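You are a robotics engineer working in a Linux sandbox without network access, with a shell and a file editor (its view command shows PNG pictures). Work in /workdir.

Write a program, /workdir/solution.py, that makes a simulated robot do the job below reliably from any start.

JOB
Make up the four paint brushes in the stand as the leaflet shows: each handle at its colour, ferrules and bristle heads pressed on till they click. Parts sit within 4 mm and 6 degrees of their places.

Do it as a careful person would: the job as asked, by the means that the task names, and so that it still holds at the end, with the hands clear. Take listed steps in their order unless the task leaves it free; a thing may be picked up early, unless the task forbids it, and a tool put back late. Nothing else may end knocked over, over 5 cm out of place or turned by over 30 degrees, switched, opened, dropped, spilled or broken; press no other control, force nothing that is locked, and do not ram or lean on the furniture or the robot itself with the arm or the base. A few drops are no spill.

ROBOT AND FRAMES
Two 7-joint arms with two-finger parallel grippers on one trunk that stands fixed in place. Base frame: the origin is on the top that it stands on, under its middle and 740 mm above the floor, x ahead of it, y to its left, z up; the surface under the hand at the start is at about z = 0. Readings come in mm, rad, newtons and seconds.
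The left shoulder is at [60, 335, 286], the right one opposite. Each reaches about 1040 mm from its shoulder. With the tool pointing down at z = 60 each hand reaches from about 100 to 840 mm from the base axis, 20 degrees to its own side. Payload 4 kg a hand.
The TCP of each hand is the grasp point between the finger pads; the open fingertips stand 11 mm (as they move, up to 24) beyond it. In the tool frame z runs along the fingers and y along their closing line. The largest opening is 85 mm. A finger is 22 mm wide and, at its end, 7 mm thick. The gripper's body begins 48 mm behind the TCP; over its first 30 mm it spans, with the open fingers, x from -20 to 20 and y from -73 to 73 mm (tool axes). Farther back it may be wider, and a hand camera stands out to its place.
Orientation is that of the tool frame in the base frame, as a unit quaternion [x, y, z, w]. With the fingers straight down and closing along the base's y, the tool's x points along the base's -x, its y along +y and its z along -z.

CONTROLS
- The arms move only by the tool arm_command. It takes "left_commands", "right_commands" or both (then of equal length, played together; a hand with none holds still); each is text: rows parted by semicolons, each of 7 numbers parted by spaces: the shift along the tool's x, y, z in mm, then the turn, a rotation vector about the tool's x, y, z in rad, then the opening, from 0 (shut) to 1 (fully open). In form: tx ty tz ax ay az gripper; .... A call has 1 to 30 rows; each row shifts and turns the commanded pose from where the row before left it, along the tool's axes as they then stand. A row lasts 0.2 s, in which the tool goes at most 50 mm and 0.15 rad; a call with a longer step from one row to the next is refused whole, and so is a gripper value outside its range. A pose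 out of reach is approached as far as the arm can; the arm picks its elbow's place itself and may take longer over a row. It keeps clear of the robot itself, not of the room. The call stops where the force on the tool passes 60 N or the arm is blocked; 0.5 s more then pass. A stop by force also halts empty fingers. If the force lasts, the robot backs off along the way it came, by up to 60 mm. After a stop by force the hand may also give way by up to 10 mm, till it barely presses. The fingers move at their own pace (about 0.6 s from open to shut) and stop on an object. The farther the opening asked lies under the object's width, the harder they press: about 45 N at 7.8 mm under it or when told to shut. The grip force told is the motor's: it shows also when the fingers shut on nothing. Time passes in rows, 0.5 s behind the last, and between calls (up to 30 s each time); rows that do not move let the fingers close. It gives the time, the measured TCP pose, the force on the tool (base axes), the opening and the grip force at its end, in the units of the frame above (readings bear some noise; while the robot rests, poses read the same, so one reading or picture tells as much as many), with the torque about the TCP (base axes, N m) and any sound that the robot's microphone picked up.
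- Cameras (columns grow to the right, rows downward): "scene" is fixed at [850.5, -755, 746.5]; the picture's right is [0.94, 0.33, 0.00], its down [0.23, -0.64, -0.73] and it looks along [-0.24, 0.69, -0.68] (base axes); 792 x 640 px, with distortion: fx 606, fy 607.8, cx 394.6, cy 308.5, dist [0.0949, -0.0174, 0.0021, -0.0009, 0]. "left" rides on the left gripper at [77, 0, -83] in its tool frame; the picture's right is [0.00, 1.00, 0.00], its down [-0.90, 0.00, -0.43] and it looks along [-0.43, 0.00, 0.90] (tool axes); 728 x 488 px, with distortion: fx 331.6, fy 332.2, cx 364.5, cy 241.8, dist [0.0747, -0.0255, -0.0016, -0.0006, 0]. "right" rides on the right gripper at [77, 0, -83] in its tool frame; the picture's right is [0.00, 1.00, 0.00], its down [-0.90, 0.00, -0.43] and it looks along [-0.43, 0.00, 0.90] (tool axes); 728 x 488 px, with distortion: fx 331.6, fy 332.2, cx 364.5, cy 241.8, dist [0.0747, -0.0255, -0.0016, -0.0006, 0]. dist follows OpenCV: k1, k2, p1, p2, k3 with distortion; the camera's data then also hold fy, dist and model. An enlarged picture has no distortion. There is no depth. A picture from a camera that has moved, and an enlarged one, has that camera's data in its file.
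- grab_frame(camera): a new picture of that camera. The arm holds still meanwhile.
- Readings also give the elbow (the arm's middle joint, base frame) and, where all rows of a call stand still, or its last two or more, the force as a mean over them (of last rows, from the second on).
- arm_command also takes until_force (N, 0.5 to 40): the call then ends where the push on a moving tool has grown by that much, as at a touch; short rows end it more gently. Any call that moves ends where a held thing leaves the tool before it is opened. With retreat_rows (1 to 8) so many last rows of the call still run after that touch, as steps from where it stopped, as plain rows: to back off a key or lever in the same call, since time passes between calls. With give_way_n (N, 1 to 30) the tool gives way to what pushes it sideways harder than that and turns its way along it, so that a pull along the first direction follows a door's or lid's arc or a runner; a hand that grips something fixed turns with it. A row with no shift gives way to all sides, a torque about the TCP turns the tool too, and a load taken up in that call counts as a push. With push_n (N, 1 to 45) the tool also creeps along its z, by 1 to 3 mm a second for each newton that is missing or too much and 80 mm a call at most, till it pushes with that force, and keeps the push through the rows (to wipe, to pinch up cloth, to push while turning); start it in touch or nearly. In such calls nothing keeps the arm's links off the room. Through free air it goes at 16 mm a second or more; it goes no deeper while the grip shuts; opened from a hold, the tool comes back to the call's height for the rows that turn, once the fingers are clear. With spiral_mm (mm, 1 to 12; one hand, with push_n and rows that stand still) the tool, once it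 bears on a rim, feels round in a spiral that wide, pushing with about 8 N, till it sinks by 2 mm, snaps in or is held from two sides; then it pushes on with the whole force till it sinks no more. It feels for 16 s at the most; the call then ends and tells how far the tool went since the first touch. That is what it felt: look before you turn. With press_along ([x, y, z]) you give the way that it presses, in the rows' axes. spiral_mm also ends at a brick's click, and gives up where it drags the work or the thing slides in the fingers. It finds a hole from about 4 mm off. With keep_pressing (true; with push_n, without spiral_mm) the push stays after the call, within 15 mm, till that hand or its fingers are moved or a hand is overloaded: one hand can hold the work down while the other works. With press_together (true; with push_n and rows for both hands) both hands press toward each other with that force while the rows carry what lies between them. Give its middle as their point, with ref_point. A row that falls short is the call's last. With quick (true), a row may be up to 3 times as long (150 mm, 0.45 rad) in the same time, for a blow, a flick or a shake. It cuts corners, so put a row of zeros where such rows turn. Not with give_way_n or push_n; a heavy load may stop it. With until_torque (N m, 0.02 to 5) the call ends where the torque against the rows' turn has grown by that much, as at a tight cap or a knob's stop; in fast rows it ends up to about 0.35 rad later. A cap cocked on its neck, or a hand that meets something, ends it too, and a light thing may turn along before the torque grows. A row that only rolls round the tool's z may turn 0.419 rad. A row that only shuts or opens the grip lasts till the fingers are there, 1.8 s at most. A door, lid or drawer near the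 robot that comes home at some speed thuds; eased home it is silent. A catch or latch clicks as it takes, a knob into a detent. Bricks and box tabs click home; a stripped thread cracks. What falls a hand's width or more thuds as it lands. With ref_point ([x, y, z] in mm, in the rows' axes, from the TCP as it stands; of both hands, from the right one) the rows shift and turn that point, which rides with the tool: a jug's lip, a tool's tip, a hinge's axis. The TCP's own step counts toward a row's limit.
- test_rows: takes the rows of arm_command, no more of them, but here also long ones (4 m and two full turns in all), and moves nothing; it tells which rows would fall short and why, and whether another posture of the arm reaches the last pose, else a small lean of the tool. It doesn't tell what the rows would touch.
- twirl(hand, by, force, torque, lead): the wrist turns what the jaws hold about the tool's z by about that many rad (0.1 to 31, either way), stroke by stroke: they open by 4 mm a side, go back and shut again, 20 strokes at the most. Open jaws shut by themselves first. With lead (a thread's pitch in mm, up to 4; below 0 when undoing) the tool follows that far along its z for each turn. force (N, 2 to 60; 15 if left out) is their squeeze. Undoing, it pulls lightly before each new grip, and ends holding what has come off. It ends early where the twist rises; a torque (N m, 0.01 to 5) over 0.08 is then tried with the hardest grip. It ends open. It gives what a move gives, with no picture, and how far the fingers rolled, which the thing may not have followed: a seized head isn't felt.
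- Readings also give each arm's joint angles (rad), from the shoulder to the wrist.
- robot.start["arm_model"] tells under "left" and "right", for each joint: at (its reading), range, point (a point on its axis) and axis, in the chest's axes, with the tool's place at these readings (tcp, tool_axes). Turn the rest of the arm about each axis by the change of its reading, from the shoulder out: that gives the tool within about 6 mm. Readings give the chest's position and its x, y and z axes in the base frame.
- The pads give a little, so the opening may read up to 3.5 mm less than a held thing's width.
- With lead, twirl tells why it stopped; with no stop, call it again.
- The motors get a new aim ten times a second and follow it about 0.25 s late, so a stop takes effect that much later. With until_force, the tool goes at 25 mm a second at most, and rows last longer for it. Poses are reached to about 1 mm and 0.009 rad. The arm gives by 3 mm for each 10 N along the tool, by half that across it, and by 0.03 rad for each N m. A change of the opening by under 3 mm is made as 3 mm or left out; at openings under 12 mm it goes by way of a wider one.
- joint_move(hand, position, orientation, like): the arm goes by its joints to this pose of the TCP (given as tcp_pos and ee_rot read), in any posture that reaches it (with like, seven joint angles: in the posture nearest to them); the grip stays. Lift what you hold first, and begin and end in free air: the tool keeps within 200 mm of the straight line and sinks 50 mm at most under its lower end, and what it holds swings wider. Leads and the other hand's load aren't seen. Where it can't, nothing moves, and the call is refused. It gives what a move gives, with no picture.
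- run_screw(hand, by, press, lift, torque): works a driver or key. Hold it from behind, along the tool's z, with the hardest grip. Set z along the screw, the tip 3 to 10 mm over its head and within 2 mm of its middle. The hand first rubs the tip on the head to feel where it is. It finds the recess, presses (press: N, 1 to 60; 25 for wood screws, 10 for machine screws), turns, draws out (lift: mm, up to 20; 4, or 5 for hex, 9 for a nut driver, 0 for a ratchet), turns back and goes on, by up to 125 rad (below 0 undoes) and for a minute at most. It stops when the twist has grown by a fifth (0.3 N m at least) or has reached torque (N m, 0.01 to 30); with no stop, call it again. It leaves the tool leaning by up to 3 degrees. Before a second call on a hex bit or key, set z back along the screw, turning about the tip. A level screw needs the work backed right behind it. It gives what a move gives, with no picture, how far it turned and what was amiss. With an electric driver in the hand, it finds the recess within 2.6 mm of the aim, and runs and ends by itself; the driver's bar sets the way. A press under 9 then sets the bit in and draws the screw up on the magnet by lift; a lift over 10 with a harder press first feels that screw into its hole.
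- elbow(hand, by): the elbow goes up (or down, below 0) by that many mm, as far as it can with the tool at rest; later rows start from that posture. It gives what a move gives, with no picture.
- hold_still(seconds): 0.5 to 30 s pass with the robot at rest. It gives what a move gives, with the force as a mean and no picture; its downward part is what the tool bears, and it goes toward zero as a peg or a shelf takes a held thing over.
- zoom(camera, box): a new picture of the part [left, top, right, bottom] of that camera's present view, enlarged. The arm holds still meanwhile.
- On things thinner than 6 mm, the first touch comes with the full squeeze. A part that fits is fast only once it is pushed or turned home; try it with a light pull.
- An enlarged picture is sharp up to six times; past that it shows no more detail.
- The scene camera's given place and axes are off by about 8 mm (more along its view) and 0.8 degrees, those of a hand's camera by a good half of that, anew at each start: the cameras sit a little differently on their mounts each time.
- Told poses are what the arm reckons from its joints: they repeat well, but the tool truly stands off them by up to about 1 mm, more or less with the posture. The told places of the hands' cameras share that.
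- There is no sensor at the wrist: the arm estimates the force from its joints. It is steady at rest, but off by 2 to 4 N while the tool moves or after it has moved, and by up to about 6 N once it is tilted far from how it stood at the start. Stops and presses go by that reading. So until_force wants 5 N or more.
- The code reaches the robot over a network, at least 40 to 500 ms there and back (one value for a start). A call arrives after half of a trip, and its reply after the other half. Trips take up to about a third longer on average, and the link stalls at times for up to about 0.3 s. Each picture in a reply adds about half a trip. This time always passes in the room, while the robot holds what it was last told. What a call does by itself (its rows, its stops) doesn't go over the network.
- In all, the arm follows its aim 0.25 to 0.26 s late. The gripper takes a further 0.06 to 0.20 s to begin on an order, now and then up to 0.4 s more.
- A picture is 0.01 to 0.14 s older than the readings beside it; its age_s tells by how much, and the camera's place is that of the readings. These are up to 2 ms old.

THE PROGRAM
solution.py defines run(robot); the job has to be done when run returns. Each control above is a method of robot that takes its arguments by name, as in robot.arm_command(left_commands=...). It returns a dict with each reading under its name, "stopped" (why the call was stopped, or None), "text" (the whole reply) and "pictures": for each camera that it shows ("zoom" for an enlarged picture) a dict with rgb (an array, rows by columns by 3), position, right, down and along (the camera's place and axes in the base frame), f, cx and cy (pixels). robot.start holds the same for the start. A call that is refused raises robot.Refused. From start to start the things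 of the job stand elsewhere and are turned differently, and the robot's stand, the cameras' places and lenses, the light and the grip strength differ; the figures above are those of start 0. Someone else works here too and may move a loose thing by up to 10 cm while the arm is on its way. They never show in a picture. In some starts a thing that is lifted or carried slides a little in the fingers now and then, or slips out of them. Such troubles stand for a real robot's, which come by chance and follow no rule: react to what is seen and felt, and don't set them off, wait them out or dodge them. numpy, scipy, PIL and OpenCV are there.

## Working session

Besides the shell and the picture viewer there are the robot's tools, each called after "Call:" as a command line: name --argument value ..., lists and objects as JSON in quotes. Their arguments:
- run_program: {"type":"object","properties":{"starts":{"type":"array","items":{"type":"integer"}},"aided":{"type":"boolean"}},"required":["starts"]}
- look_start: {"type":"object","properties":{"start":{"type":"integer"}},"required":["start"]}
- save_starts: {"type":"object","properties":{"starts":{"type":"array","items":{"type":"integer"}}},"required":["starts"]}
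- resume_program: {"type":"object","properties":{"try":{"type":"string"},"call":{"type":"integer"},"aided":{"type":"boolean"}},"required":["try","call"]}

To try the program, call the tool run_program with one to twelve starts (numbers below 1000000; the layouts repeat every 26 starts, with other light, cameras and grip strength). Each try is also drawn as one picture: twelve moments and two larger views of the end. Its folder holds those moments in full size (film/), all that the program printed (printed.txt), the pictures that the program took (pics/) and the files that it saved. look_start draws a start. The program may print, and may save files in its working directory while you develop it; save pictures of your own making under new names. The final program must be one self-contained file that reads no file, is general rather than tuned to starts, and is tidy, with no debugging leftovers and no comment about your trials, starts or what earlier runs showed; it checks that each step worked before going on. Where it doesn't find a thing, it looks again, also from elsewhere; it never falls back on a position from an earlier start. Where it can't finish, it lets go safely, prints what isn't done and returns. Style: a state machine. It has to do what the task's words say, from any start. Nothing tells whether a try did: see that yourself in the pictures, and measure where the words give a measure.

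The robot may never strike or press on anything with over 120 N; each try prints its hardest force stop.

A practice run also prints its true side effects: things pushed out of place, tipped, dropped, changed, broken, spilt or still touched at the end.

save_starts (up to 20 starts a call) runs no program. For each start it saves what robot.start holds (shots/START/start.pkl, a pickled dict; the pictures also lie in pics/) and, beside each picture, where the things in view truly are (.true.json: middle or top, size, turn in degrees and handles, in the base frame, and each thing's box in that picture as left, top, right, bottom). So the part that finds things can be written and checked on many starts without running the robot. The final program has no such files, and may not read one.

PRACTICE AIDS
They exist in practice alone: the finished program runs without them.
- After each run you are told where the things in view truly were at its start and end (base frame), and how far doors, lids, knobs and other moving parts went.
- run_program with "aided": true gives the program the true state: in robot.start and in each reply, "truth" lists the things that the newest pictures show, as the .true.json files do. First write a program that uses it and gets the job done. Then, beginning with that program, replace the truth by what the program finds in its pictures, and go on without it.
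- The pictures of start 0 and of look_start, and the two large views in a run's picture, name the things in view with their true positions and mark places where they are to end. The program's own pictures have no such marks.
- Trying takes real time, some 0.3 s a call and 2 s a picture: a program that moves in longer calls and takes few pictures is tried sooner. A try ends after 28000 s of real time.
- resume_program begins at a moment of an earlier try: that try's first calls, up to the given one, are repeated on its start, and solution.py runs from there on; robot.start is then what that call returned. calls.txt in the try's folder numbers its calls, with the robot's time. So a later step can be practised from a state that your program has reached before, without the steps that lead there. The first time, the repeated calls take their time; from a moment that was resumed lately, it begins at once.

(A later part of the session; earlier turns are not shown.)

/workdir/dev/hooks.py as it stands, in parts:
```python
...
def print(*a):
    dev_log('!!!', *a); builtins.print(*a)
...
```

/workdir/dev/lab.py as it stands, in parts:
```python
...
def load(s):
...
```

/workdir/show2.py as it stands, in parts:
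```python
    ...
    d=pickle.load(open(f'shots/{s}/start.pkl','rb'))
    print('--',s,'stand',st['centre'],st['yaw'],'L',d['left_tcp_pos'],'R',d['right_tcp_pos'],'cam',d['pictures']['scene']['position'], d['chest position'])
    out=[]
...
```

Call:
run_program --starts '[52,53,54,55,56,57,58,59,60,61,64,65]'

```text
start 52: the program ran to its end; ended at 1054 s after 547 calls; force stops 0; side effects: none; picture: runs/029_start52/film.png
truly, at the start (base frame, mm): blue brush handle middle [482.0, -375.0, 17.0], turned 90.0 degrees; orange brush handle middle [482.0, -270.0, 17.0], turned 90.0 degrees; yellow brush handle middle [481.0, 240.0, 17.0], turned 90.0 degrees; red brush handle middle [481.0, 330.0, 17.0], turned 90.0 degrees; double tin ferrule middle [680.0, -425.0, 18.0], turned 9.0 degrees; twin bristle head middle [633.0, 30.0, 44.0], turned 90.0 degrees; twin bristle head middle [703.0, 48.0, 14.0], turned 103.0 degrees; wide tin ferrule middle [648.0, -223.0, 18.0], turned 157.0 degrees; wide bristle head middle [633.0, 176.0, 44.0], turned 90.0 degrees; medium tin ferrule middle [573.0, -183.0, 18.0], turned 140.0 degrees; medium bristle head middle [633.0, 262.0, 44.0], turned 90.0 degrees; narrow tin ferrule middle [613.0, -41.0, 18.0], turned 174.0 degrees; narrow bristle head middle [633.0, 330.0, 44.0], turned 90.0 degrees; brush stand middle [483.0, -15.0, 40.0], turned 90.0 degrees; brush leaflet middle [200.0, -47.0, 133.0], turned 82.0 degrees; brush job board middle [533.0, -15.0, 9.0], turned 90.0 degrees
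truly, at the end (base frame, mm): blue brush handle middle [483.0, -140.0, 102.0], turned -90.0 degrees; orange brush handle middle [483.0, -40.0, 102.0], turned -90.0 degrees; yellow brush handle middle [483.0, 46.0, 102.0], turned -90.0 degrees; red brush handle middle [483.0, 113.0, 102.0], turned -90.0 degrees; double tin ferrule middle [483.0, -140.0, 185.0], turned 90.0 degrees; twin bristle head middle [483.0, -120.0, 218.0], turned 90.0 degrees; twin bristle head middle [483.0, -159.0, 218.0], turned 90.0 degrees; wide tin ferrule middle [483.0, -40.0, 185.0], turned 90.0 degrees; wide bristle head middle [483.0, -40.0, 218.0], turned 90.0 degrees; medium tin ferrule middle [483.0, 46.0, 185.0], turned 90.0 degrees; medium bristle head middle [483.0, 46.0, 218.0], turned 90.0 degrees; narrow tin ferrule middle [483.0, 113.0, 185.0], turned 90.0 degrees; narrow bristle head middle [483.0, 113.0, 218.0], turned 90.0 degrees
All four brushes are made up.

start 53: the program ran to its end; ended at 1132 s after 569 calls; force stops 0; side effects: none; picture: runs/029_start53/film.png
truly, at the start (base frame, mm): blue brush handle middle [532.0, -325.0, 17.0], turned 90.0 degrees; orange brush handle middle [532.0, -220.0, 17.0], turned 90.0 degrees; yellow brush handle middle [531.0, 290.0, 17.0], turned 90.0 degrees; red brush handle middle [531.0, 380.0, 17.0], turned 90.0 degrees; double tin ferrule middle [693.0, -365.0, 18.0], turned 10.0 degrees; twin bristle head middle [729.0, 93.0, 15.0], turned 164.0 degrees; twin bristle head middle [623.0, 208.0, 15.0], turned -120.0 degrees; wide tin ferrule middle [662.0, -195.0, 18.0], turned -119.0 degrees; wide bristle head middle [683.0, 226.0, 44.0], turned 90.0 degrees; medium tin ferrule middle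 [683.0, -120.0, 26.0], turned 90.0 degrees; medium bristle head middle [683.0, 312.0, 44.0], turned 90.0 degrees; narrow tin ferrule middle [762.0, 16.0, 13.0], turned -8.0 degrees; narrow bristle head middle [683.0, 380.0, 44.0], turned 90.0 degrees; brush leaflet middle [244.0, -21.0, 133.0], turned 74.0 degrees; brush stand middle [533.0, 35.0, 40.0], turned 90.0 degrees; brush job board middle [583.0, 35.0, 9.0], turned 90.0 degrees
truly, at the end (base frame, mm): blue brush handle middle [533.0, -90.0, 102.0], turned -90.0 degrees; orange brush handle middle [533.0, 10.0, 102.0], turned -90.0 degrees; yellow brush handle middle [533.0, 96.0, 102.0], turned -90.0 degrees; red brush handle middle [533.0, 163.0, 102.0], turned -90.0 degrees; double tin ferrule middle [533.0, -90.0, 185.0], turned 90.0 degrees; twin bristle head middle [533.0, -109.0, 218.0], turned 90.0 degrees; twin bristle head middle [533.0, -70.0, 218.0], turned 90.0 degrees; wide tin ferrule middle [533.0, 10.0, 185.0], turned 90.0 degrees; wide bristle head middle [533.0, 10.0, 218.0], turned 90.0 degrees; medium tin ferrule middle [533.0, 96.0, 185.0], turned 90.0 degrees; medium bristle head middle [533.0, 96.0, 218.0], turned -90.0 degrees; narrow tin ferrule middle [533.0, 163.0, 185.0], turned 90.0 degrees; narrow bristle head middle [533.0, 163.0, 218.0], turned 91.0 degrees
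All four brushes are made up.

start 54: the program ran to its end; ended at 1170 s after 570 calls; force stops 0; side effects: none; picture: runs/029_start54/film.png
truly, at the start (base frame, mm): blue brush handle middle [676.0, -278.0, 17.0], turned 135.0 degrees; orange brush handle middle [602.0, -204.0, 17.0], turned 135.0 degrees; yellow brush handle middle [241.0, 157.0, 17.0], turned 135.0 degrees; red brush handle middle [178.0, 220.0, 17.0], turned 135.0 degrees; double tin ferrule middle [843.0, -150.0, 18.0], turned -64.0 degrees; twin bristle head middle [497.0, 115.0, 44.0], turned 135.0 degrees; twin bristle head middle [363.0, 143.0, 15.0], turned -143.0 degrees; wide tin ferrule middle [664.0, -80.0, 18.0], turned -150.0 degrees; wide bristle head middle [394.0, 218.0, 44.0], turned 135.0 degrees; medium tin ferrule middle [596.0, -62.0, 18.0], turned 89.0 degrees; medium bristle head middle [333.0, 279.0, 44.0], turned 135.0 degrees; narrow tin ferrule middle [653.0, 47.0, 18.0], turned 157.0 degrees; narrow bristle head middle [285.0, 327.0, 44.0], turned 135.0 degrees; brush leaflet middle [278.0, -220.0, 133.0], turned 133.0 degrees; brush stand middle [423.0, -23.0, 40.0], turned 135.0 degrees; brush job board middle [458.0, 13.0, 9.0], turned 135.0 degrees
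truly, at the end (base frame, mm): blue brush handle middle [511.0, -111.0, 102.0], turned -45.0 degrees; orange brush handle middle [440.0, -40.0, 102.0], turned -45.0 degrees; yellow brush handle middle [380.0, 20.0, 102.0], turned -45.0 degrees; red brush handle middle [333.0, 68.0, 102.0], turned -45.0 degrees; double tin ferrule middle [511.0, -111.0, 185.0], turned 135.0 degrees; twin bristle head middle [498.0, -97.0, 218.0], turned 135.0 degrees; twin bristle head middle [525.0, -125.0, 218.0], turned 135.0 degrees; wide tin ferrule middle [440.0, -40.0, 185.0], turned 135.0 degrees; wide bristle head middle [440.0, -40.0, 218.0], turned 135.0 degrees; medium tin ferrule middle [380.0, 20.0, 185.0], turned 135.0 degrees; medium bristle head middle [380.0, 20.0, 218.0], turned 135.0 degrees; narrow tin ferrule middle [333.0, 68.0, 185.0], turned 136.0 degrees; narrow bristle head middle [333.0, 68.0, 218.0], turned 135.0 degrees; brush leaflet middle [278.0, -220.0, 133.0], turned 133.0 degrees
HAND_OVER: the first twin head slipped out of the left hand
All four brushes are made up.

start 55: the program ran to its end; ended at 1156 s after 567 calls; force stops 0; side effects: none; picture: runs/029_start55/film.png
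truly, at the start (base frame, mm): blue brush handle middle [482.0, -375.0, 17.0], turned 90.0 degrees; orange brush handle middle [482.0, -270.0, 17.0], turned 90.0 degrees; yellow brush handle middle [481.0, 240.0, 17.0], turned 90.0 degrees; red brush handle middle [481.0, 330.0, 17.0], turned 90.0 degrees; double tin ferrule middle [622.0, -424.0, 18.0], turned 73.0 degrees; twin bristle head middle [692.0, 44.0, 15.0], turned 16.0 degrees; twin bristle head middle [702.0, 128.0, 14.0], turned -38.0 degrees; wide tin ferrule middle [614.0, -251.0, 18.0], turned 167.0 degrees; wide bristle head middle [633.0, 176.0, 44.0], turned 90.0 degrees; medium tin ferrule middle [597.0, -146.0, 18.0], turned -85.0 degrees; medium bristle head middle [633.0, 262.0, 44.0], turned 90.0 degrees; narrow tin ferrule middle [678.0, -104.0, 18.0], turned -2.0 degrees; narrow bristle head middle [633.0, 330.0, 44.0], turned 90.0 degrees; brush leaflet middle [192.0, 21.0, 133.0], turned 89.0 degrees; brush stand middle [483.0, -15.0, 40.0], turned 90.0 degrees; brush job board middle [533.0, -15.0, 9.0], turned 90.0 degrees
truly, at the end (base frame, mm): blue brush handle middle [483.0, -140.0, 102.0], turned -90.0 degrees; orange brush handle middle [483.0, -40.0, 102.0], turned -90.0 degrees; yellow brush handle middle [483.0, 45.0, 102.0], turned -89.0 degrees; red brush handle middle [483.0, 113.0, 102.0], turned -90.0 degrees; double tin ferrule middle [483.0, -140.0, 185.0], turned 90.0 degrees; twin bristle head middle [483.0, -159.0, 218.0], turned 89.0 degrees; twin bristle head middle [483.0, -120.0, 217.0], turned -90.0 degrees; wide tin ferrule middle [483.0, -40.0, 185.0], turned 90.0 degrees; wide bristle head middle [483.0, -40.0, 218.0], turned 90.0 degrees; medium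 tin ferrule middle [483.0, 45.0, 185.0], turned 91.0 degrees; medium bristle head middle [483.0, 45.0, 218.0], turned 90.0 degrees; narrow tin ferrule middle [483.0, 113.0, 185.0], turned 90.0 degrees; narrow bristle head middle [483.0, 113.0, 218.0], turned 90.0 degrees; brush leaflet middle [192.0, 21.0, 133.0], turned 89.0 degrees
PICK: the right hand met something 13 mm short of the orange handle
All four brushes are made up.

start 56: the program ran to its end; ended at 969 s after 561 calls; force stops 0; side effects: none; picture: runs/029_start56/film.png
truly, at the start (base frame, mm): blue brush handle middle [217.0, -181.0, 17.0], turned 45.0 degrees; orange brush handle middle [291.0, -107.0, 17.0], turned 45.0 degrees; yellow brush handle middle [652.0, 253.0, 17.0], turned 45.0 degrees; red brush handle middle [715.0, 317.0, 17.0], turned 45.0 degrees; double tin ferrule middle [343.0, -340.0, 18.0], turned -32.0 degrees; twin bristle head middle [632.0, -45.0, 15.0], turned 106.0 degrees; twin bristle head middle [697.0, 19.0, 15.0], turned -18.0 degrees; wide tin ferrule middle [402.0, -211.0, 26.0], turned 45.0 degrees; wide bristle head middle [713.0, 101.0, 44.0], turned 45.0 degrees; medium tin ferrule middle [453.0, -79.0, 18.0], turned -109.0 degrees; medium bristle head middle [774.0, 162.0, 44.0], turned 45.0 degrees; narrow tin ferrule middle [561.0, -96.0, 18.0], turned -67.0 degrees; narrow bristle head middle [822.0, 209.0, 44.0], turned 45.0 degrees; brush leaflet middle [381.0, 342.0, 133.0], turned 43.0 degrees; brush stand middle [472.0, 72.0, 40.0], turned 45.0 degrees; brush job board middle [508.0, 37.0, 9.0], turned 45.0 degrees
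truly, at the end (base frame, mm): blue brush handle middle [384.0, -17.0, 102.0], turned -135.0 degrees; orange brush handle middle [455.0, 54.0, 102.0], turned -135.0 degrees; yellow brush handle middle [515.0, 114.0, 102.0], turned -135.0 degrees; red brush handle middle [563.0, 162.0, 102.0], turned -135.0 degrees; double tin ferrule middle [384.0, -17.0, 185.0], turned 45.0 degrees; twin bristle head middle [370.0, -30.0, 218.0], turned 44.0 degrees; twin bristle head middle [398.0, -3.0, 218.0], turned 45.0 degrees; wide tin ferrule middle [455.0, 54.0, 185.0], turned 45.0 degrees; wide bristle head middle [455.0, 54.0, 218.0], turned 45.0 degrees; medium tin ferrule middle [515.0, 114.0, 185.0], turned 45.0 degrees; medium bristle head middle [515.0, 114.0, 218.0], turned 45.0 degrees; narrow tin ferrule middle [563.0, 162.0, 185.0], turned 45.0 degrees; narrow bristle head middle [563.0, 162.0, 218.0], turned 45.0 degrees; brush leaflet middle [381.0, 342.0, 133.0], turned 43.0 degrees; brush stand middle [473.0, 72.0, 40.0], turned 45.0 degrees
All four brushes are made up.

start 57: the program ran to its end; ended at 901 s after 501 calls; force stops 6, the hardest at 76 N; side effects: br stand tipped; br handle narrow on the floor; br ferrule narrow on the floor; br head narrow0 on the floor; br head wide0 is still touched; picture: runs/029_start57/film.png
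truly, at the start (base frame, mm): blue brush handle middle [482.0, -375.0, 17.0], turned 90.0 degrees; orange brush handle middle [482.0, -270.0, 17.0], turned 90.0 degrees; yellow brush handle middle [482.0, 240.0, 17.0], turned 90.0 degrees; red brush handle middle [482.0, 330.0, 17.0], turned 90.0 degrees; double tin ferrule middle [640.0, -419.0, 18.0], turned 119.0 degrees; twin bristle head middle [689.0, 48.0, 15.0], turned 138.0 degrees; twin bristle head middle [584.0, 161.0, 15.0], turned -7.0 degrees; wide tin ferrule middle [639.0, -238.0, 18.0], turned 14.0 degrees; wide bristle head middle [633.0, 176.0, 44.0], turned 90.0 degrees; medium tin ferrule middle [694.0, -138.0, 18.0], turned 132.0 degrees; medium bristle head middle [633.0, 262.0, 44.0], turned 90.0 degrees; narrow tin ferrule middle [654.0, -44.0, 18.0], turned 107.0 degrees; narrow bristle head middle [633.0, 329.0, 44.0], turned 90.0 degrees; brush stand middle [483.0, -15.0, 40.0], turned 90.0 degrees; brush job board middle [533.0, -15.0, 9.0], turned 90.0 degrees; brush leaflet middle [218.0, 24.0, 133.0], turned 94.0 degrees
truly, at the end (base frame, mm): blue brush handle middle [658.0, -142.0, 31.0], turned -90.0 degrees; orange brush handle middle [674.0, -47.0, 27.0], turned -94.0 degrees; yellow brush handle middle [655.0, 43.0, 38.0], turned -91.0 degrees; red brush handle middle [1378.0, 149.0, -732.0], turned 86.0 degrees; double tin ferrule middle [738.0, -142.0, 9.0], turned 90.0 degrees; twin bristle head middle [695.0, 47.0, 16.0], turned 137.0 degrees; twin bristle head middle [584.0, 161.0, 15.0], turned -7.0 degrees; wide tin ferrule middle [754.0, -54.0, 4.0], turned 86.0 degrees; wide bristle head middle [597.0, 23.0, 108.0], turned 90.0 degrees; medium tin ferrule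 middle [737.0, 41.0, 22.0], turned 89.0 degrees; medium bristle head middle [769.0, 41.0, 16.0], turned -91.0 degrees; narrow tin ferrule middle [1462.0, 143.0, -731.0], turned -94.0 degrees; narrow bristle head middle [1494.0, 141.0, -731.0], turned -93.0 degrees; brush stand middle [587.0, -16.0, 52.0], turned 88.0 degrees; brush job board middle [533.0, -15.0, 9.0], turned 90.0 degrees; brush leaflet middle [218.0, 24.0, 133.0], turned 94.0 degrees
HAND_OVER: the orange handle slipped out of the right hand
HAND_OVER: the medium ferrule slipped out of the right hand
SET_DOWN: the left arm was stopped: stopped in row 15 (left hand): the force on the tool passed its limit at 74 N (the readings are from after the stop); the commanded pose is now the measured one
SET_DOWN: the left arm was stopped: stopped in row 4 (left hand): the force on the tool passed its limit at 75 N (the readings are from after the stop); the commanded pose is now the measured one
SET_DOWN: the left arm was stopped: stopped in row 4 (left hand): the force on the tool passed its limit at 74 N (the readings are from after the stop); the commanded pose is now the measured one
SET_DOWN: the left arm was stopped: stopped in row 4 (left hand): the force on the tool passed its limit at 76 N (the readings are from after the stop); the commanded pose is now the measured one
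SET_DOWN: the left arm was stopped: stopped in row 4 (left hand): the force on the tool passed its limit at 71 N (the readings are from after the stop); the commanded pose is now the measured one
SET_DOWN: the left arm was stopped: stopped in row 4 (left hand): the force on the tool passed its limit at 70 N (the readings are from after the stop); the commanded pose is now the measured one
Not home: first twin head, second twin head, wide head

start 58: the program ran to its end; ended at 875 s after 539 calls; force stops 0; side effects: none; picture: runs/029_start58/film.png
truly, at the start (base frame, mm): blue brush handle middle [712.0, -243.0, 17.0], turned 135.0 degrees; orange brush handle middle [637.0, -169.0, 17.0], turned 135.0 degrees; yellow brush handle middle [277.0, 192.0, 17.0], turned 135.0 degrees; red brush handle middle [213.0, 256.0, 17.0], turned 135.0 degrees; double tin ferrule middle [840.0, -76.0, 18.0], turned 52.0 degrees; twin bristle head middle [533.0, 150.0, 44.0], turned 135.0 degrees; twin bristle head middle [480.0, 270.0, 15.0], turned 24.0 degrees; wide tin ferrule middle [769.0, -45.0, 18.0], turned 22.0 degrees; wide bristle head middle [429.0, 254.0, 44.0], turned 135.0 degrees; medium tin ferrule middle [744.0, 38.0, 16.0], turned 137.0 degrees; medium bristle head middle [368.0, 315.0, 44.0], turned 135.0 degrees; narrow tin ferrule middle [668.0, 74.0, 18.0], turned 45.0 degrees; narrow bristle head middle [321.0, 362.0, 44.0], turned 135.0 degrees; brush stand middle [458.0, 13.0, 40.0], turned 135.0 degrees; brush leaflet middle [308.0, -234.0, 133.0], turned 139.0 degrees; brush job board middle [494.0, 48.0, 9.0], turned 135.0 degrees
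truly, at the end (base frame, mm): blue brush handle middle [546.0, -76.0, 102.0], turned -45.0 degrees; orange brush handle middle [476.0, -5.0, 102.0], turned -45.0 degrees; yellow brush handle middle [416.0, 56.0, 102.0], turned -45.0 degrees; red brush handle middle [368.0, 103.0, 102.0], turned -45.0 degrees; double tin ferrule middle [547.0, -76.0, 185.0], turned 135.0 degrees; twin bristle head middle [533.0, -62.0, 218.0], turned 135.0 degrees; twin bristle head middle [561.0, -90.0, 218.0], turned 135.0 degrees; wide tin ferrule middle [476.0, -5.0, 185.0], turned 135.0 degrees; wide bristle head middle [476.0, -4.0, 218.0], turned 135.0 degrees; medium tin ferrule middle [416.0, 56.0, 185.0], turned 135.0 degrees; medium bristle head middle [416.0, 56.0, 218.0], turned 135.0 degrees; narrow tin ferrule middle [368.0, 103.0, 185.0], turned 135.0 degrees; narrow bristle head middle [368.0, 103.0, 218.0], turned 135.0 degrees; brush leaflet middle [308.0, -234.0, 133.0], turned 139.0 degrees
All four brushes are made up.

start 59: the program ran to its end; ended at 894 s after 558 calls; force stops 0; side effects: none; picture: runs/029_start59/film.png
truly, at the start (base frame, mm): blue brush handle middle [217.0, -181.0, 17.0], turned 45.0 degrees; orange brush handle middle [291.0, -107.0, 17.0], turned 45.0 degrees; yellow brush handle middle [652.0, 253.0, 17.0], turned 45.0 degrees; red brush handle middle [715.0, 317.0, 17.0], turned 45.0 degrees; double tin ferrule middle [373.0, -289.0, 18.0], turned -75.0 degrees; twin bristle head middle [610.0, -3.0, 44.0], turned 45.0 degrees; twin bristle head middle [694.0, -3.0, 15.0], turned 121.0 degrees; wide tin ferrule middle [413.0, -195.0, 18.0], turned 110.0 degrees; wide bristle head middle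 [713.0, 101.0, 44.0], turned 45.0 degrees; medium tin ferrule middle [449.0, -127.0, 18.0], turned 22.0 degrees; medium bristle head middle [774.0, 162.0, 44.0], turned 45.0 degrees; narrow tin ferrule middle [578.0, -93.0, 18.0], turned -135.0 degrees; narrow bristle head middle [822.0, 209.0, 44.0], turned 45.0 degrees; brush leaflet middle [243.0, 232.0, 133.0], turned 54.0 degrees; brush stand middle [472.0, 72.0, 40.0], turned 45.0 degrees; brush job board middle [508.0, 37.0, 9.0], turned 45.0 degrees
truly, at the end (base frame, mm): blue brush handle middle [384.0, -16.0, 102.0], turned -135.0 degrees; orange brush handle middle [455.0, 54.0, 102.0], turned -135.0 degrees; yellow brush handle middle [515.0, 114.0, 102.0], turned -135.0 degrees; red brush handle middle [563.0, 162.0, 102.0], turned -135.0 degrees; double tin ferrule middle [384.0, -16.0, 185.0], turned 45.0 degrees; twin bristle head middle [398.0, -2.0, 218.0], turned 45.0 degrees; twin bristle head middle [370.0, -30.0, 218.0], turned 45.0 degrees; wide tin ferrule middle [455.0, 54.0, 185.0], turned 45.0 degrees; wide bristle head middle [455.0, 54.0, 218.0], turned 45.0 degrees; medium tin ferrule middle [515.0, 114.0, 185.0], turned -135.0 degrees; medium bristle head middle [515.0, 114.0, 218.0], turned 45.0 degrees; narrow tin ferrule middle [563.0, 162.0, 185.0], turned 45.0 degrees; narrow bristle head middle [563.0, 162.0, 218.0], turned 45.0 degrees; brush leaflet middle [243.0, 232.0, 133.0], turned 54.0 degrees; brush stand middle [472.0, 72.0, 40.0], turned 45.0 degrees
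All four brushes are made up.

start 60: the program ran to its end; ended at 1037 s after 579 calls; force stops 0; side effects: none; picture: runs/029_start60/film.png
truly, at the start (base frame, mm): blue brush handle middle [217.0, -181.0, 17.0], turned 45.0 degrees; orange brush handle middle [291.0, -107.0, 17.0], turned 45.0 degrees; yellow brush handle middle [652.0, 253.0, 17.0], turned 45.0 degrees; red brush handle middle [715.0, 317.0, 17.0], turned 45.0 degrees; double tin ferrule middle [319.0, -340.0, 18.0], turned 17.0 degrees; twin bristle head middle [677.0, -44.0, 13.0], turned -147.0 degrees; twin bristle head middle [717.0, 0.0, 13.0], turned 109.0 degrees; wide tin ferrule middle [381.0, -206.0, 18.0], turned 47.0 degrees; wide bristle head middle [713.0, 101.0, 44.0], turned 45.0 degrees; medium tin ferrule middle [477.0, -193.0, 18.0], turned 62.0 degrees; medium bristle head middle [774.0, 162.0, 44.0], turned 45.0 degrees; narrow tin ferrule middle [570.0, -122.0, 18.0], turned -37.0 degrees; narrow bristle head middle [822.0, 209.0, 44.0], turned 45.0 degrees; brush leaflet middle [280.0, 224.0, 133.0], turned 45.0 degrees; brush stand middle [472.0, 72.0, 40.0], turned 45.0 degrees; brush job board middle [508.0, 37.0, 9.0], turned 45.0 degrees
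truly, at the end (base frame, mm): blue brush handle middle [384.0, -16.0, 102.0], turned -135.0 degrees; orange brush handle middle [455.0, 54.0, 102.0], turned -135.0 degrees; yellow brush handle middle [515.0, 114.0, 102.0], turned -135.0 degrees; red brush handle middle [563.0, 162.0, 102.0], turned -135.0 degrees; double tin ferrule middle [384.0, -16.0, 185.0], turned -135.0 degrees; twin bristle head middle [371.0, -30.0, 218.0], turned 45.0 degrees; twin bristle head middle [398.0, -2.0, 218.0], turned 45.0 degrees; wide tin ferrule middle [455.0, 54.0, 185.0], turned -135.0 degrees; wide bristle head middle [455.0, 54.0, 218.0], turned 45.0 degrees; medium tin ferrule middle [515.0, 114.0, 185.0], turned 45.0 degrees; medium bristle head middle [515.0, 114.0, 218.0], turned 45.0 degrees; narrow tin ferrule middle [563.0, 162.0, 185.0], turned 45.0 degrees; narrow bristle head middle [563.0, 162.0, 218.0], turned 45.0 degrees; brush leaflet middle [280.0, 224.0, 133.0], turned 45.0 degrees; brush stand middle [473.0, 72.0, 40.0], turned 45.0 degrees
All four brushes are made up.

start 61: the program ran to its end; ended at 979 s after 591 calls; force stops 0; side effects: none; picture: runs/029_start61/film.png
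truly, at the start (base frame, mm): blue brush handle middle [217.0, -181.0, 17.0], turned 45.0 degrees; orange brush handle middle [291.0, -107.0, 17.0], turned 45.0 degrees; yellow brush handle middle [652.0, 253.0, 17.0], turned 45.0 degrees; red brush handle middle [715.0, 317.0, 17.0], turned 45.0 degrees; double tin ferrule middle [336.0, -349.0, 18.0], turned -10.0 degrees; twin bristle head middle [626.0, -39.0, 44.0], turned 66.0 degrees; twin bristle head middle [667.0, -5.0, 15.0], turned -54.0 degrees; wide tin ferrule middle [407.0, -197.0, 18.0], turned 35.0 degrees; wide bristle head middle [713.0, 101.0, 44.0], turned 45.0 degrees; medium tin ferrule middle [513.0, -173.0, 18.0], turned 100.0 degrees; medium bristle head middle [774.0, 162.0, 44.0], turned 45.0 degrees; narrow tin ferrule middle [552.0, -86.0, 18.0], turned 36.0 degrees; narrow bristle head middle [822.0, 209.0, 44.0], turned 45.0 degrees; brush leaflet middle [344.0, 298.0, 133.0], turned 39.0 degrees; brush stand middle [472.0, 72.0, 40.0], turned 45.0 degrees; brush job board middle [508.0, 37.0, 9.0], turned 45.0 degrees
truly, at the end (base frame, mm): blue brush handle middle [384.0, -16.0, 102.0], turned -135.0 degrees; orange brush handle middle [455.0, 54.0, 102.0], turned 45.0 degrees; yellow brush handle middle [515.0, 114.0, 102.0], turned -135.0 degrees; red brush handle middle [563.0, 162.0, 102.0], turned -135.0 degrees; double tin ferrule middle [384.0, -16.0, 185.0], turned 45.0 degrees; twin bristle head middle [370.0, -30.0, 218.0], turned -135.0 degrees; twin bristle head middle [397.0, -2.0, 218.0], turned -134.0 degrees; wide tin ferrule middle [455.0, 54.0, 185.0], turned -135.0 degrees; wide bristle head middle [455.0, 54.0, 218.0], turned 45.0 degrees; medium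 tin ferrule middle [515.0, 114.0, 185.0], turned 45.0 degrees; medium bristle head middle [515.0, 114.0, 218.0], turned 45.0 degrees; narrow tin ferrule middle [563.0, 162.0, 185.0], turned 45.0 degrees; narrow bristle head middle [563.0, 162.0, 218.0], turned 45.0 degrees; brush leaflet middle [344.0, 298.0, 133.0], turned 39.0 degrees; brush stand middle [472.0, 72.0, 40.0], turned 45.0 degrees
HAND_OVER: the blue handle slipped out of the left hand
All four brushes are made up.

start 64: the program ran to its end; ended at 1065 s after 569 calls; force stops 0; side effects: none; picture: runs/029_start64/film.png
truly, at the start (base frame, mm): blue brush handle middle [482.0, -375.0, 17.0], turned 90.0 degrees; orange brush handle middle [482.0, -270.0, 17.0], turned 90.0 degrees; yellow brush handle middle [481.0, 240.0, 17.0], turned 90.0 degrees; red brush handle middle [481.0, 330.0, 17.0], turned 90.0 degrees; double tin ferrule middle [674.0, -351.0, 18.0], turned 151.0 degrees; twin bristle head middle [693.0, 38.0, 15.0], turned 114.0 degrees; twin bristle head middle [584.0, 151.0, 15.0], turned 173.0 degrees; wide tin ferrule middle [614.0, -260.0, 18.0], turned 90.0 degrees; wide bristle head middle [633.0, 176.0, 44.0], turned 90.0 degrees; medium tin ferrule middle [617.0, -148.0, 18.0], turned 10.0 degrees; medium bristle head middle [633.0, 262.0, 44.0], turned 90.0 degrees; narrow tin ferrule middle [663.0, -47.0, 18.0], turned -72.0 degrees; narrow bristle head middle [633.0, 330.0, 44.0], turned 90.0 degrees; brush stand middle [483.0, -15.0, 40.0], turned 90.0 degrees; brush leaflet middle [192.0, -23.0, 133.0], turned 84.0 degrees; brush job board middle [533.0, -15.0, 9.0], turned 90.0 degrees
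truly, at the end (base frame, mm): blue brush handle middle [483.0, -140.0, 102.0], turned -90.0 degrees; orange brush handle middle [483.0, -39.0, 102.0], turned -90.0 degrees; yellow brush handle middle [483.0, 45.0, 102.0], turned -90.0 degrees; red brush handle middle [483.0, 114.0, 102.0], turned -90.0 degrees; double tin ferrule middle [483.0, -140.0, 185.0], turned 90.0 degrees; twin bristle head middle [483.0, -160.0, 218.0], turned 90.0 degrees; twin bristle head middle [483.0, -121.0, 218.0], turned 90.0 degrees; wide tin ferrule middle [483.0, -39.0, 185.0], turned 90.0 degrees; wide bristle head middle [483.0, -39.0, 218.0], turned -90.0 degrees; medium tin ferrule middle [483.0, 45.0, 185.0], turned 90.0 degrees; medium bristle head middle [483.0, 45.0, 218.0], turned 90.0 degrees; narrow tin ferrule middle [483.0, 114.0, 185.0], turned 90.0 degrees; narrow bristle head middle [483.0, 114.0, 218.0], turned 90.0 degrees
truly, parts that move: brown kit box right side turns from 90 (shut) to 0 (open) degrees: 0 at the start, 0 to 0 on the way, 0 at the end
PICK: the right hand shut to 0 mm on the narrow ferrule, not 29
All four brushes are made up.

start 65: the program ran to its end; ended at 883 s after 543 calls; force stops 0; side effects: none; picture: runs/029_start65/film.png
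truly, at the start (base frame, mm): blue brush handle middle [482.0, -375.0, 17.0], turned 90.0 degrees; orange brush handle middle [482.0, -270.0, 17.0], turned 90.0 degrees; yellow brush handle middle [482.0, 240.0, 17.0], turned 90.0 degrees; red brush handle middle [482.0, 330.0, 17.0], turned 90.0 degrees; double tin ferrule middle [634.0, -430.0, 18.0], turned -61.0 degrees; twin bristle head middle [633.0, 29.0, 44.0], turned 90.0 degrees; twin bristle head middle [691.0, 46.0, 15.0], turned 61.0 degrees; wide tin ferrule middle [617.0, -244.0, 18.0], turned -40.0 degrees; wide bristle head middle [633.0, 176.0, 44.0], turned 90.0 degrees; medium tin ferrule middle [677.0, -156.0, 18.0], turned -171.0 degrees; medium bristle head middle [633.0, 262.0, 44.0], turned 90.0 degrees; narrow tin ferrule middle [604.0, -85.0, 18.0], turned 3.0 degrees; narrow bristle head middle [633.0, 329.0, 44.0], turned 90.0 degrees; brush stand middle [483.0, -15.0, 40.0], turned 90.0 degrees; brush job board middle [533.0, -15.0, 9.0], turned 90.0 degrees; brush leaflet middle [194.0, -31.0, 133.0], turned 91.0 degrees
truly, at the end (base frame, mm): blue brush handle middle [483.0, -140.0, 102.0], turned -90.0 degrees; orange brush handle middle [483.0, -40.0, 102.0], turned -90.0 degrees; yellow brush handle middle [483.0, 45.0, 102.0], turned -90.0 degrees; red brush handle middle [483.0, 113.0, 102.0], turned -91.0 degrees; double tin ferrule middle [483.0, -140.0, 185.0], turned 90.0 degrees; twin bristle head middle [483.0, -121.0, 218.0], turned 90.0 degrees; twin bristle head middle [483.0, -159.0, 218.0], turned 90.0 degrees; wide tin ferrule middle [483.0, -40.0, 185.0], turned 90.0 degrees; wide bristle head middle [483.0, -40.0, 218.0], turned 90.0 degrees; medium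 tin ferrule middle [483.0, 45.0, 185.0], turned 90.0 degrees; medium bristle head middle [483.0, 45.0, 218.0], turned -90.0 degrees; narrow tin ferrule middle [483.0, 113.0, 185.0], turned 89.0 degrees; narrow bristle head middle [483.0, 113.0, 218.0], turned -90.0 degrees
All four brushes are made up.
```

View /workdir/runs/029_start57/film.png

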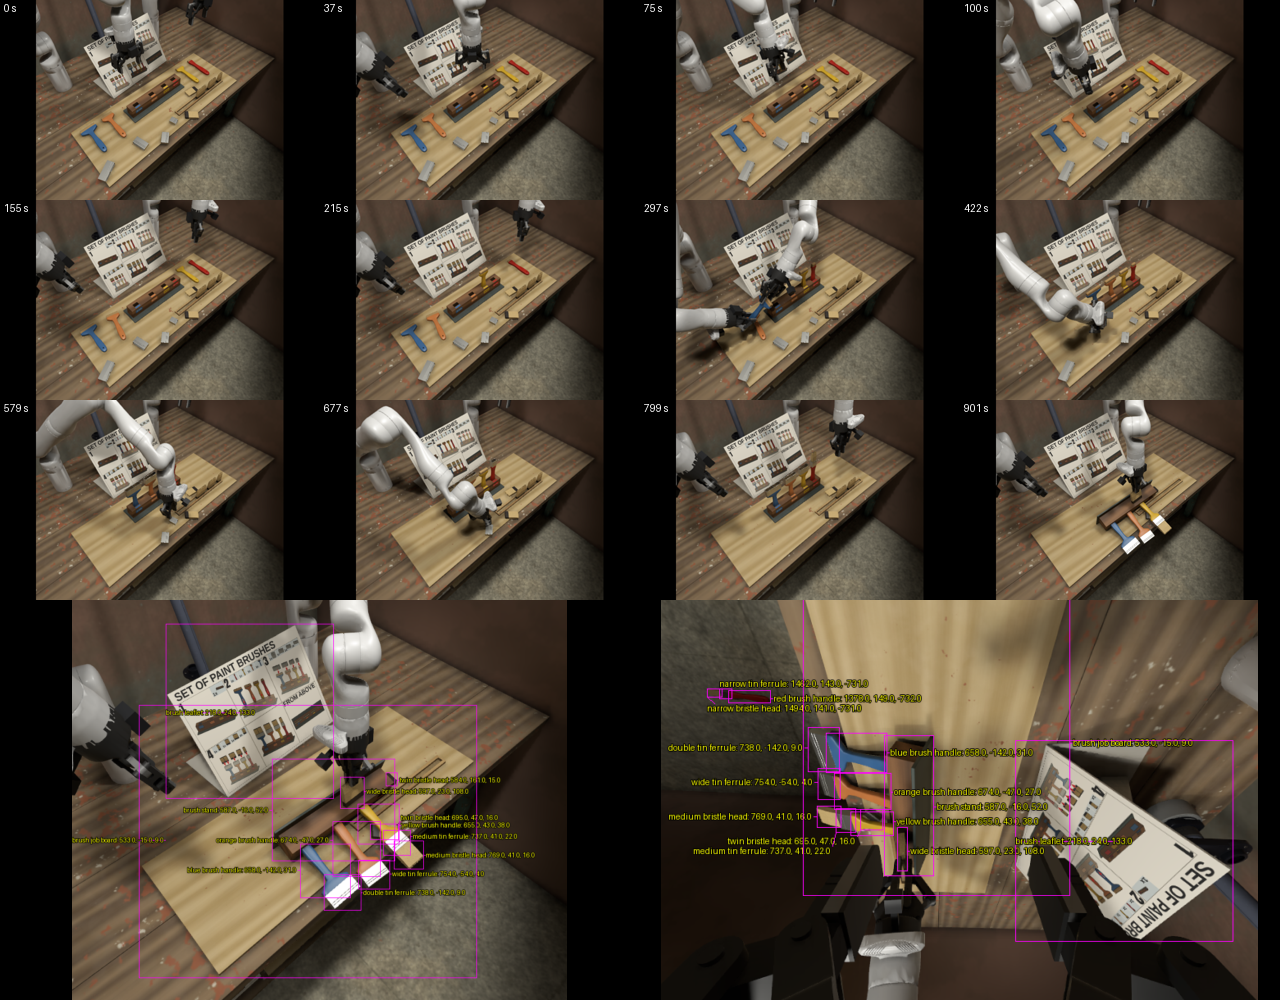

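```bash
cd /workdir && ls runs/029_start57 runs/029_start57/film; ls runs/029_start57/pics | tail -30; tail -60 runs/029_start57/calls.txt | cut -c1-330
```

```text
runs/029_start57:
calls.txt
film
film.png
pics
printed.txt
solution.py

runs/029_start57/film:
00_0s.png
01_37s.png
02_75s.png
03_100s.png
04_155s.png
05_215s.png
06_297s.png
07_422s.png
08_579s.png
09_677s.png
10_799s.png
11_901s.png
482_zoom.json
482_zoom.png
490_zoom.json
490_zoom.png
491_zoom.json
491_zoom.png
501_zoom.json
501_zoom.png
502_zoom.json
502_zoom.png
508_zoom.json
508_zoom.png
509_zoom.json
509_zoom.png
517_zoom.json
517_zoom.png
518_zoom.json
518_zoom.png
530_zoom.json
530_zoom.png
531_zoom.json
531_zoom.png
534_zoom.json
534_zoom.png
535_zoom.json
535_zoom.png
542_zoom.json
542_zoom.png
543_zoom.json
543_zoom.png
442 777.6 s arm_command
443 779.6 s arm_command
444 781.6 s arm_command
445 783.6 s arm_command
446 785.6 s arm_command
447 786.6 s arm_command
448 787.6 s arm_command
449 789.7 s arm_command
450 789.8 s zoom
451 790.0 s zoom
452 799.0 s arm_command
453 800.5 s elbow
454 803.7 s arm_command
455 805.3 s elbow
456 805.4 s zoom
457 805.6 s zoom
458 807.1 s arm_command
459 810.1 s arm_command
460 811.4 s arm_command
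461 812.8 s arm_command
462 816.6 s arm_command
463 820.0 s arm_command
464 821.2 s arm_command
465 821.4 s zoom
466 821.5 s zoom
467 822.9 s arm_command
468 824.1 s arm_command
469 825.1 s arm_command
470 826.1 s arm_command
471 828.4 s arm_command
472 830.4 s arm_command
473 832.5 s arm_command
474 834.5 s arm_command
475 835.5 s arm_command
476 837.1 s arm_command
477 839.1 s arm_command
478 839.2 s zoom
479 839.4 s zoom
480 847.7 s arm_command
481 847.8 s zoom
482 848.0 s zoom
483 849.5 s arm_command
484 852.5 s arm_command
485 853.8 s arm_command
486 855.2 s arm_command
487 860.2 s arm_command
488 861.6 s arm_command
489 861.7 s zoom
490 861.9 s zoom
491 883.3 s arm_command
492 884.4 s hold_still
493 886.7 s arm_command
494 887.8 s hold_still
495 890.1 s arm_command
496 891.3 s hold_still
497 893.6 s arm_command
498 894.7 s hold_still
499 897.0 s arm_command
500 898.1 s hold_still
501 900.5 s arm_command
```

```bash
cd /workdir && python - <<'E'
import cv2, json, numpy as np, glob
fs=sorted(glob.glob('runs/029_start57/pics/*.png'))[-14:]
ims=[]
for f in fs:
    im=cv2.imread(f); j=json.load(open(f[:-4]+'.json'))
    print(f, im.shape, {k:j[k] for k in j if k in('position','along','camera','f')})
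    im=cv2.resize(im,(400,int(400*im.shape[0]/im.shape[1])))
    c=np.zeros((400,400,3),np.uint8); c[:min(400,im.shape[0])]=im[:400]
    cv2.putText(c,f.split('/')[-1],(5,20),0,0.6,(0,255,255),2)
    ims.append(c)
while len(ims)%4: ims.append(np.zeros((400,400,3),np.uint8))
cv2.imwrite('/tmp/m.png',np.vstack([np.hstack(ims[i:i+4]) for i in range(0,len(ims),4)]))
E
cat runs/029_start57/printed.txt | cut -c1-200; wc -l src/*
```

```text
runs/029_start57/pics/490_zoom.png (485, 728, 3) {'position': [459.6, 36.8, 349.7], 'along': [0.0004, 0.4252, -0.9051], 'f': 510.6}
runs/029_start57/pics/491_zoom.png (639, 792, 3) {'position': [1045.6, -478.5, 918.1], 'along': [-0.4577, 0.4153, -0.7862], 'f': 3567.3}
runs/029_start57/pics/501_zoom.png (485, 728, 3) {'position': [484.2, 37.2, 398.6], 'along': [-0.0025, 0.4245, -0.9054], 'f': 981.7}
runs/029_start57/pics/502_zoom.png (639, 792, 3) {'position': [1045.6, -478.5, 918.1], 'along': [-0.4577, 0.4153, -0.7862], 'f': 4706.9}
runs/029_start57/pics/508_zoom.png (485, 728, 3) {'position': [631.4, 338.9, 223.4], 'along': [0.0059, -0.4311, -0.9023], 'f': 788.3}
runs/029_start57/pics/509_zoom.png (639, 792, 3) {'position': [1045.6, -478.5, 918.1], 'along': [-0.4577, 0.4153, -0.7862], 'f': 4852.8}
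runs/029_start57/pics/517_zoom.png (485, 728, 3) {'position': [460.0, -31.2, 349.5], 'along': [0.0011, 0.4278, -0.9039], 'f': 476.6}
runs/029_start57/pics/518_zoom.png (639, 792, 3) {'position': [1045.6, -478.5, 918.1], 'along': [-0.4577, 0.4153, -0.7862], 'f': 3313.9}
runs/029_start57/pics/530_zoom.png (485, 728, 3) {'position': [484.7, -32.0, 394.9], 'along': [-0.0089, 0.4339, -0.901], 'f': 777.2}
runs/029_start57/pics/531_zoom.png (639, 792, 3) {'position': [1045.6, -478.5, 918.1], 'along': [-0.4577, 0.4153, -0.7862], 'f': 4244.8}
runs/029_start57/pics/534_zoom.png (485, 728, 3) {'position': [633.7, 99.6, 223.8], 'along': [0.0061, 0.4245, -0.9054], 'f': 725.8}
runs/029_start57/pics/535_zoom.png (639, 792, 3) {'position': [1045.6, -478.5, 918.1], 'along': [-0.4577, 0.4153, -0.7862], 'f': 4589.0}
runs/029_start57/pics/542_zoom.png (485, 728, 3) {'position': [460.0, -116.9, 348.4], 'along': [-0.0021, 0.4301, -0.9027], 'f': 461.9}
runs/029_start57/pics/543_zoom.png (639, 792, 3) {'position': [1045.6, -478.5, 918.1], 'along': [-0.4577, 0.4153, -0.7862], 'f': 3164.0}
HAND_OVER: the orange handle slipped out of the right hand
HAND_OVER: the medium ferrule slipped out of the right hand
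SET_DOWN: the left arm was stopped: stopped in row 15 (left hand): the force on the tool passed its limit at 74 N (the readings are from after the stop); the commanded pose is now the measured one
SET_DOWN: the left arm was stopped: stopped in row 4 (left hand): the force on the tool passed its limit at 75 N (the readings are from after the stop); the commanded pose is now the measured one
SET_DOWN: the left arm was stopped: stopped in row 4 (left hand): the force on the tool passed its limit at 74 N (the readings are from after the stop); the commanded pose is now the measured one
SET_DOWN: the left arm was stopped: stopped in row 4 (left hand): the force on the tool passed its limit at 76 N (the readings are from after the stop); the commanded pose is now the measured one
SET_DOWN: the left arm was stopped: stopped in row 4 (left hand): the force on the tool passed its limit at 71 N (the readings are from after the stop); the commanded pose is now the measured one
SET_DOWN: the left arm was stopped: stopped in row 4 (left hand): the force on the tool passed its limit at 70 N (the readings are from after the stop); the commanded pose is now the measured one
Not home: first twin head, second twin head, wide head
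   163 src/a_geometry.py
   275 src/b_shapes.py
   489 src/c_vision.py
   282 src/d_arm.py
   259 src/e_bench.py
   437 src/f_planner.py
   434 src/g_machine.py
  2339 total
```

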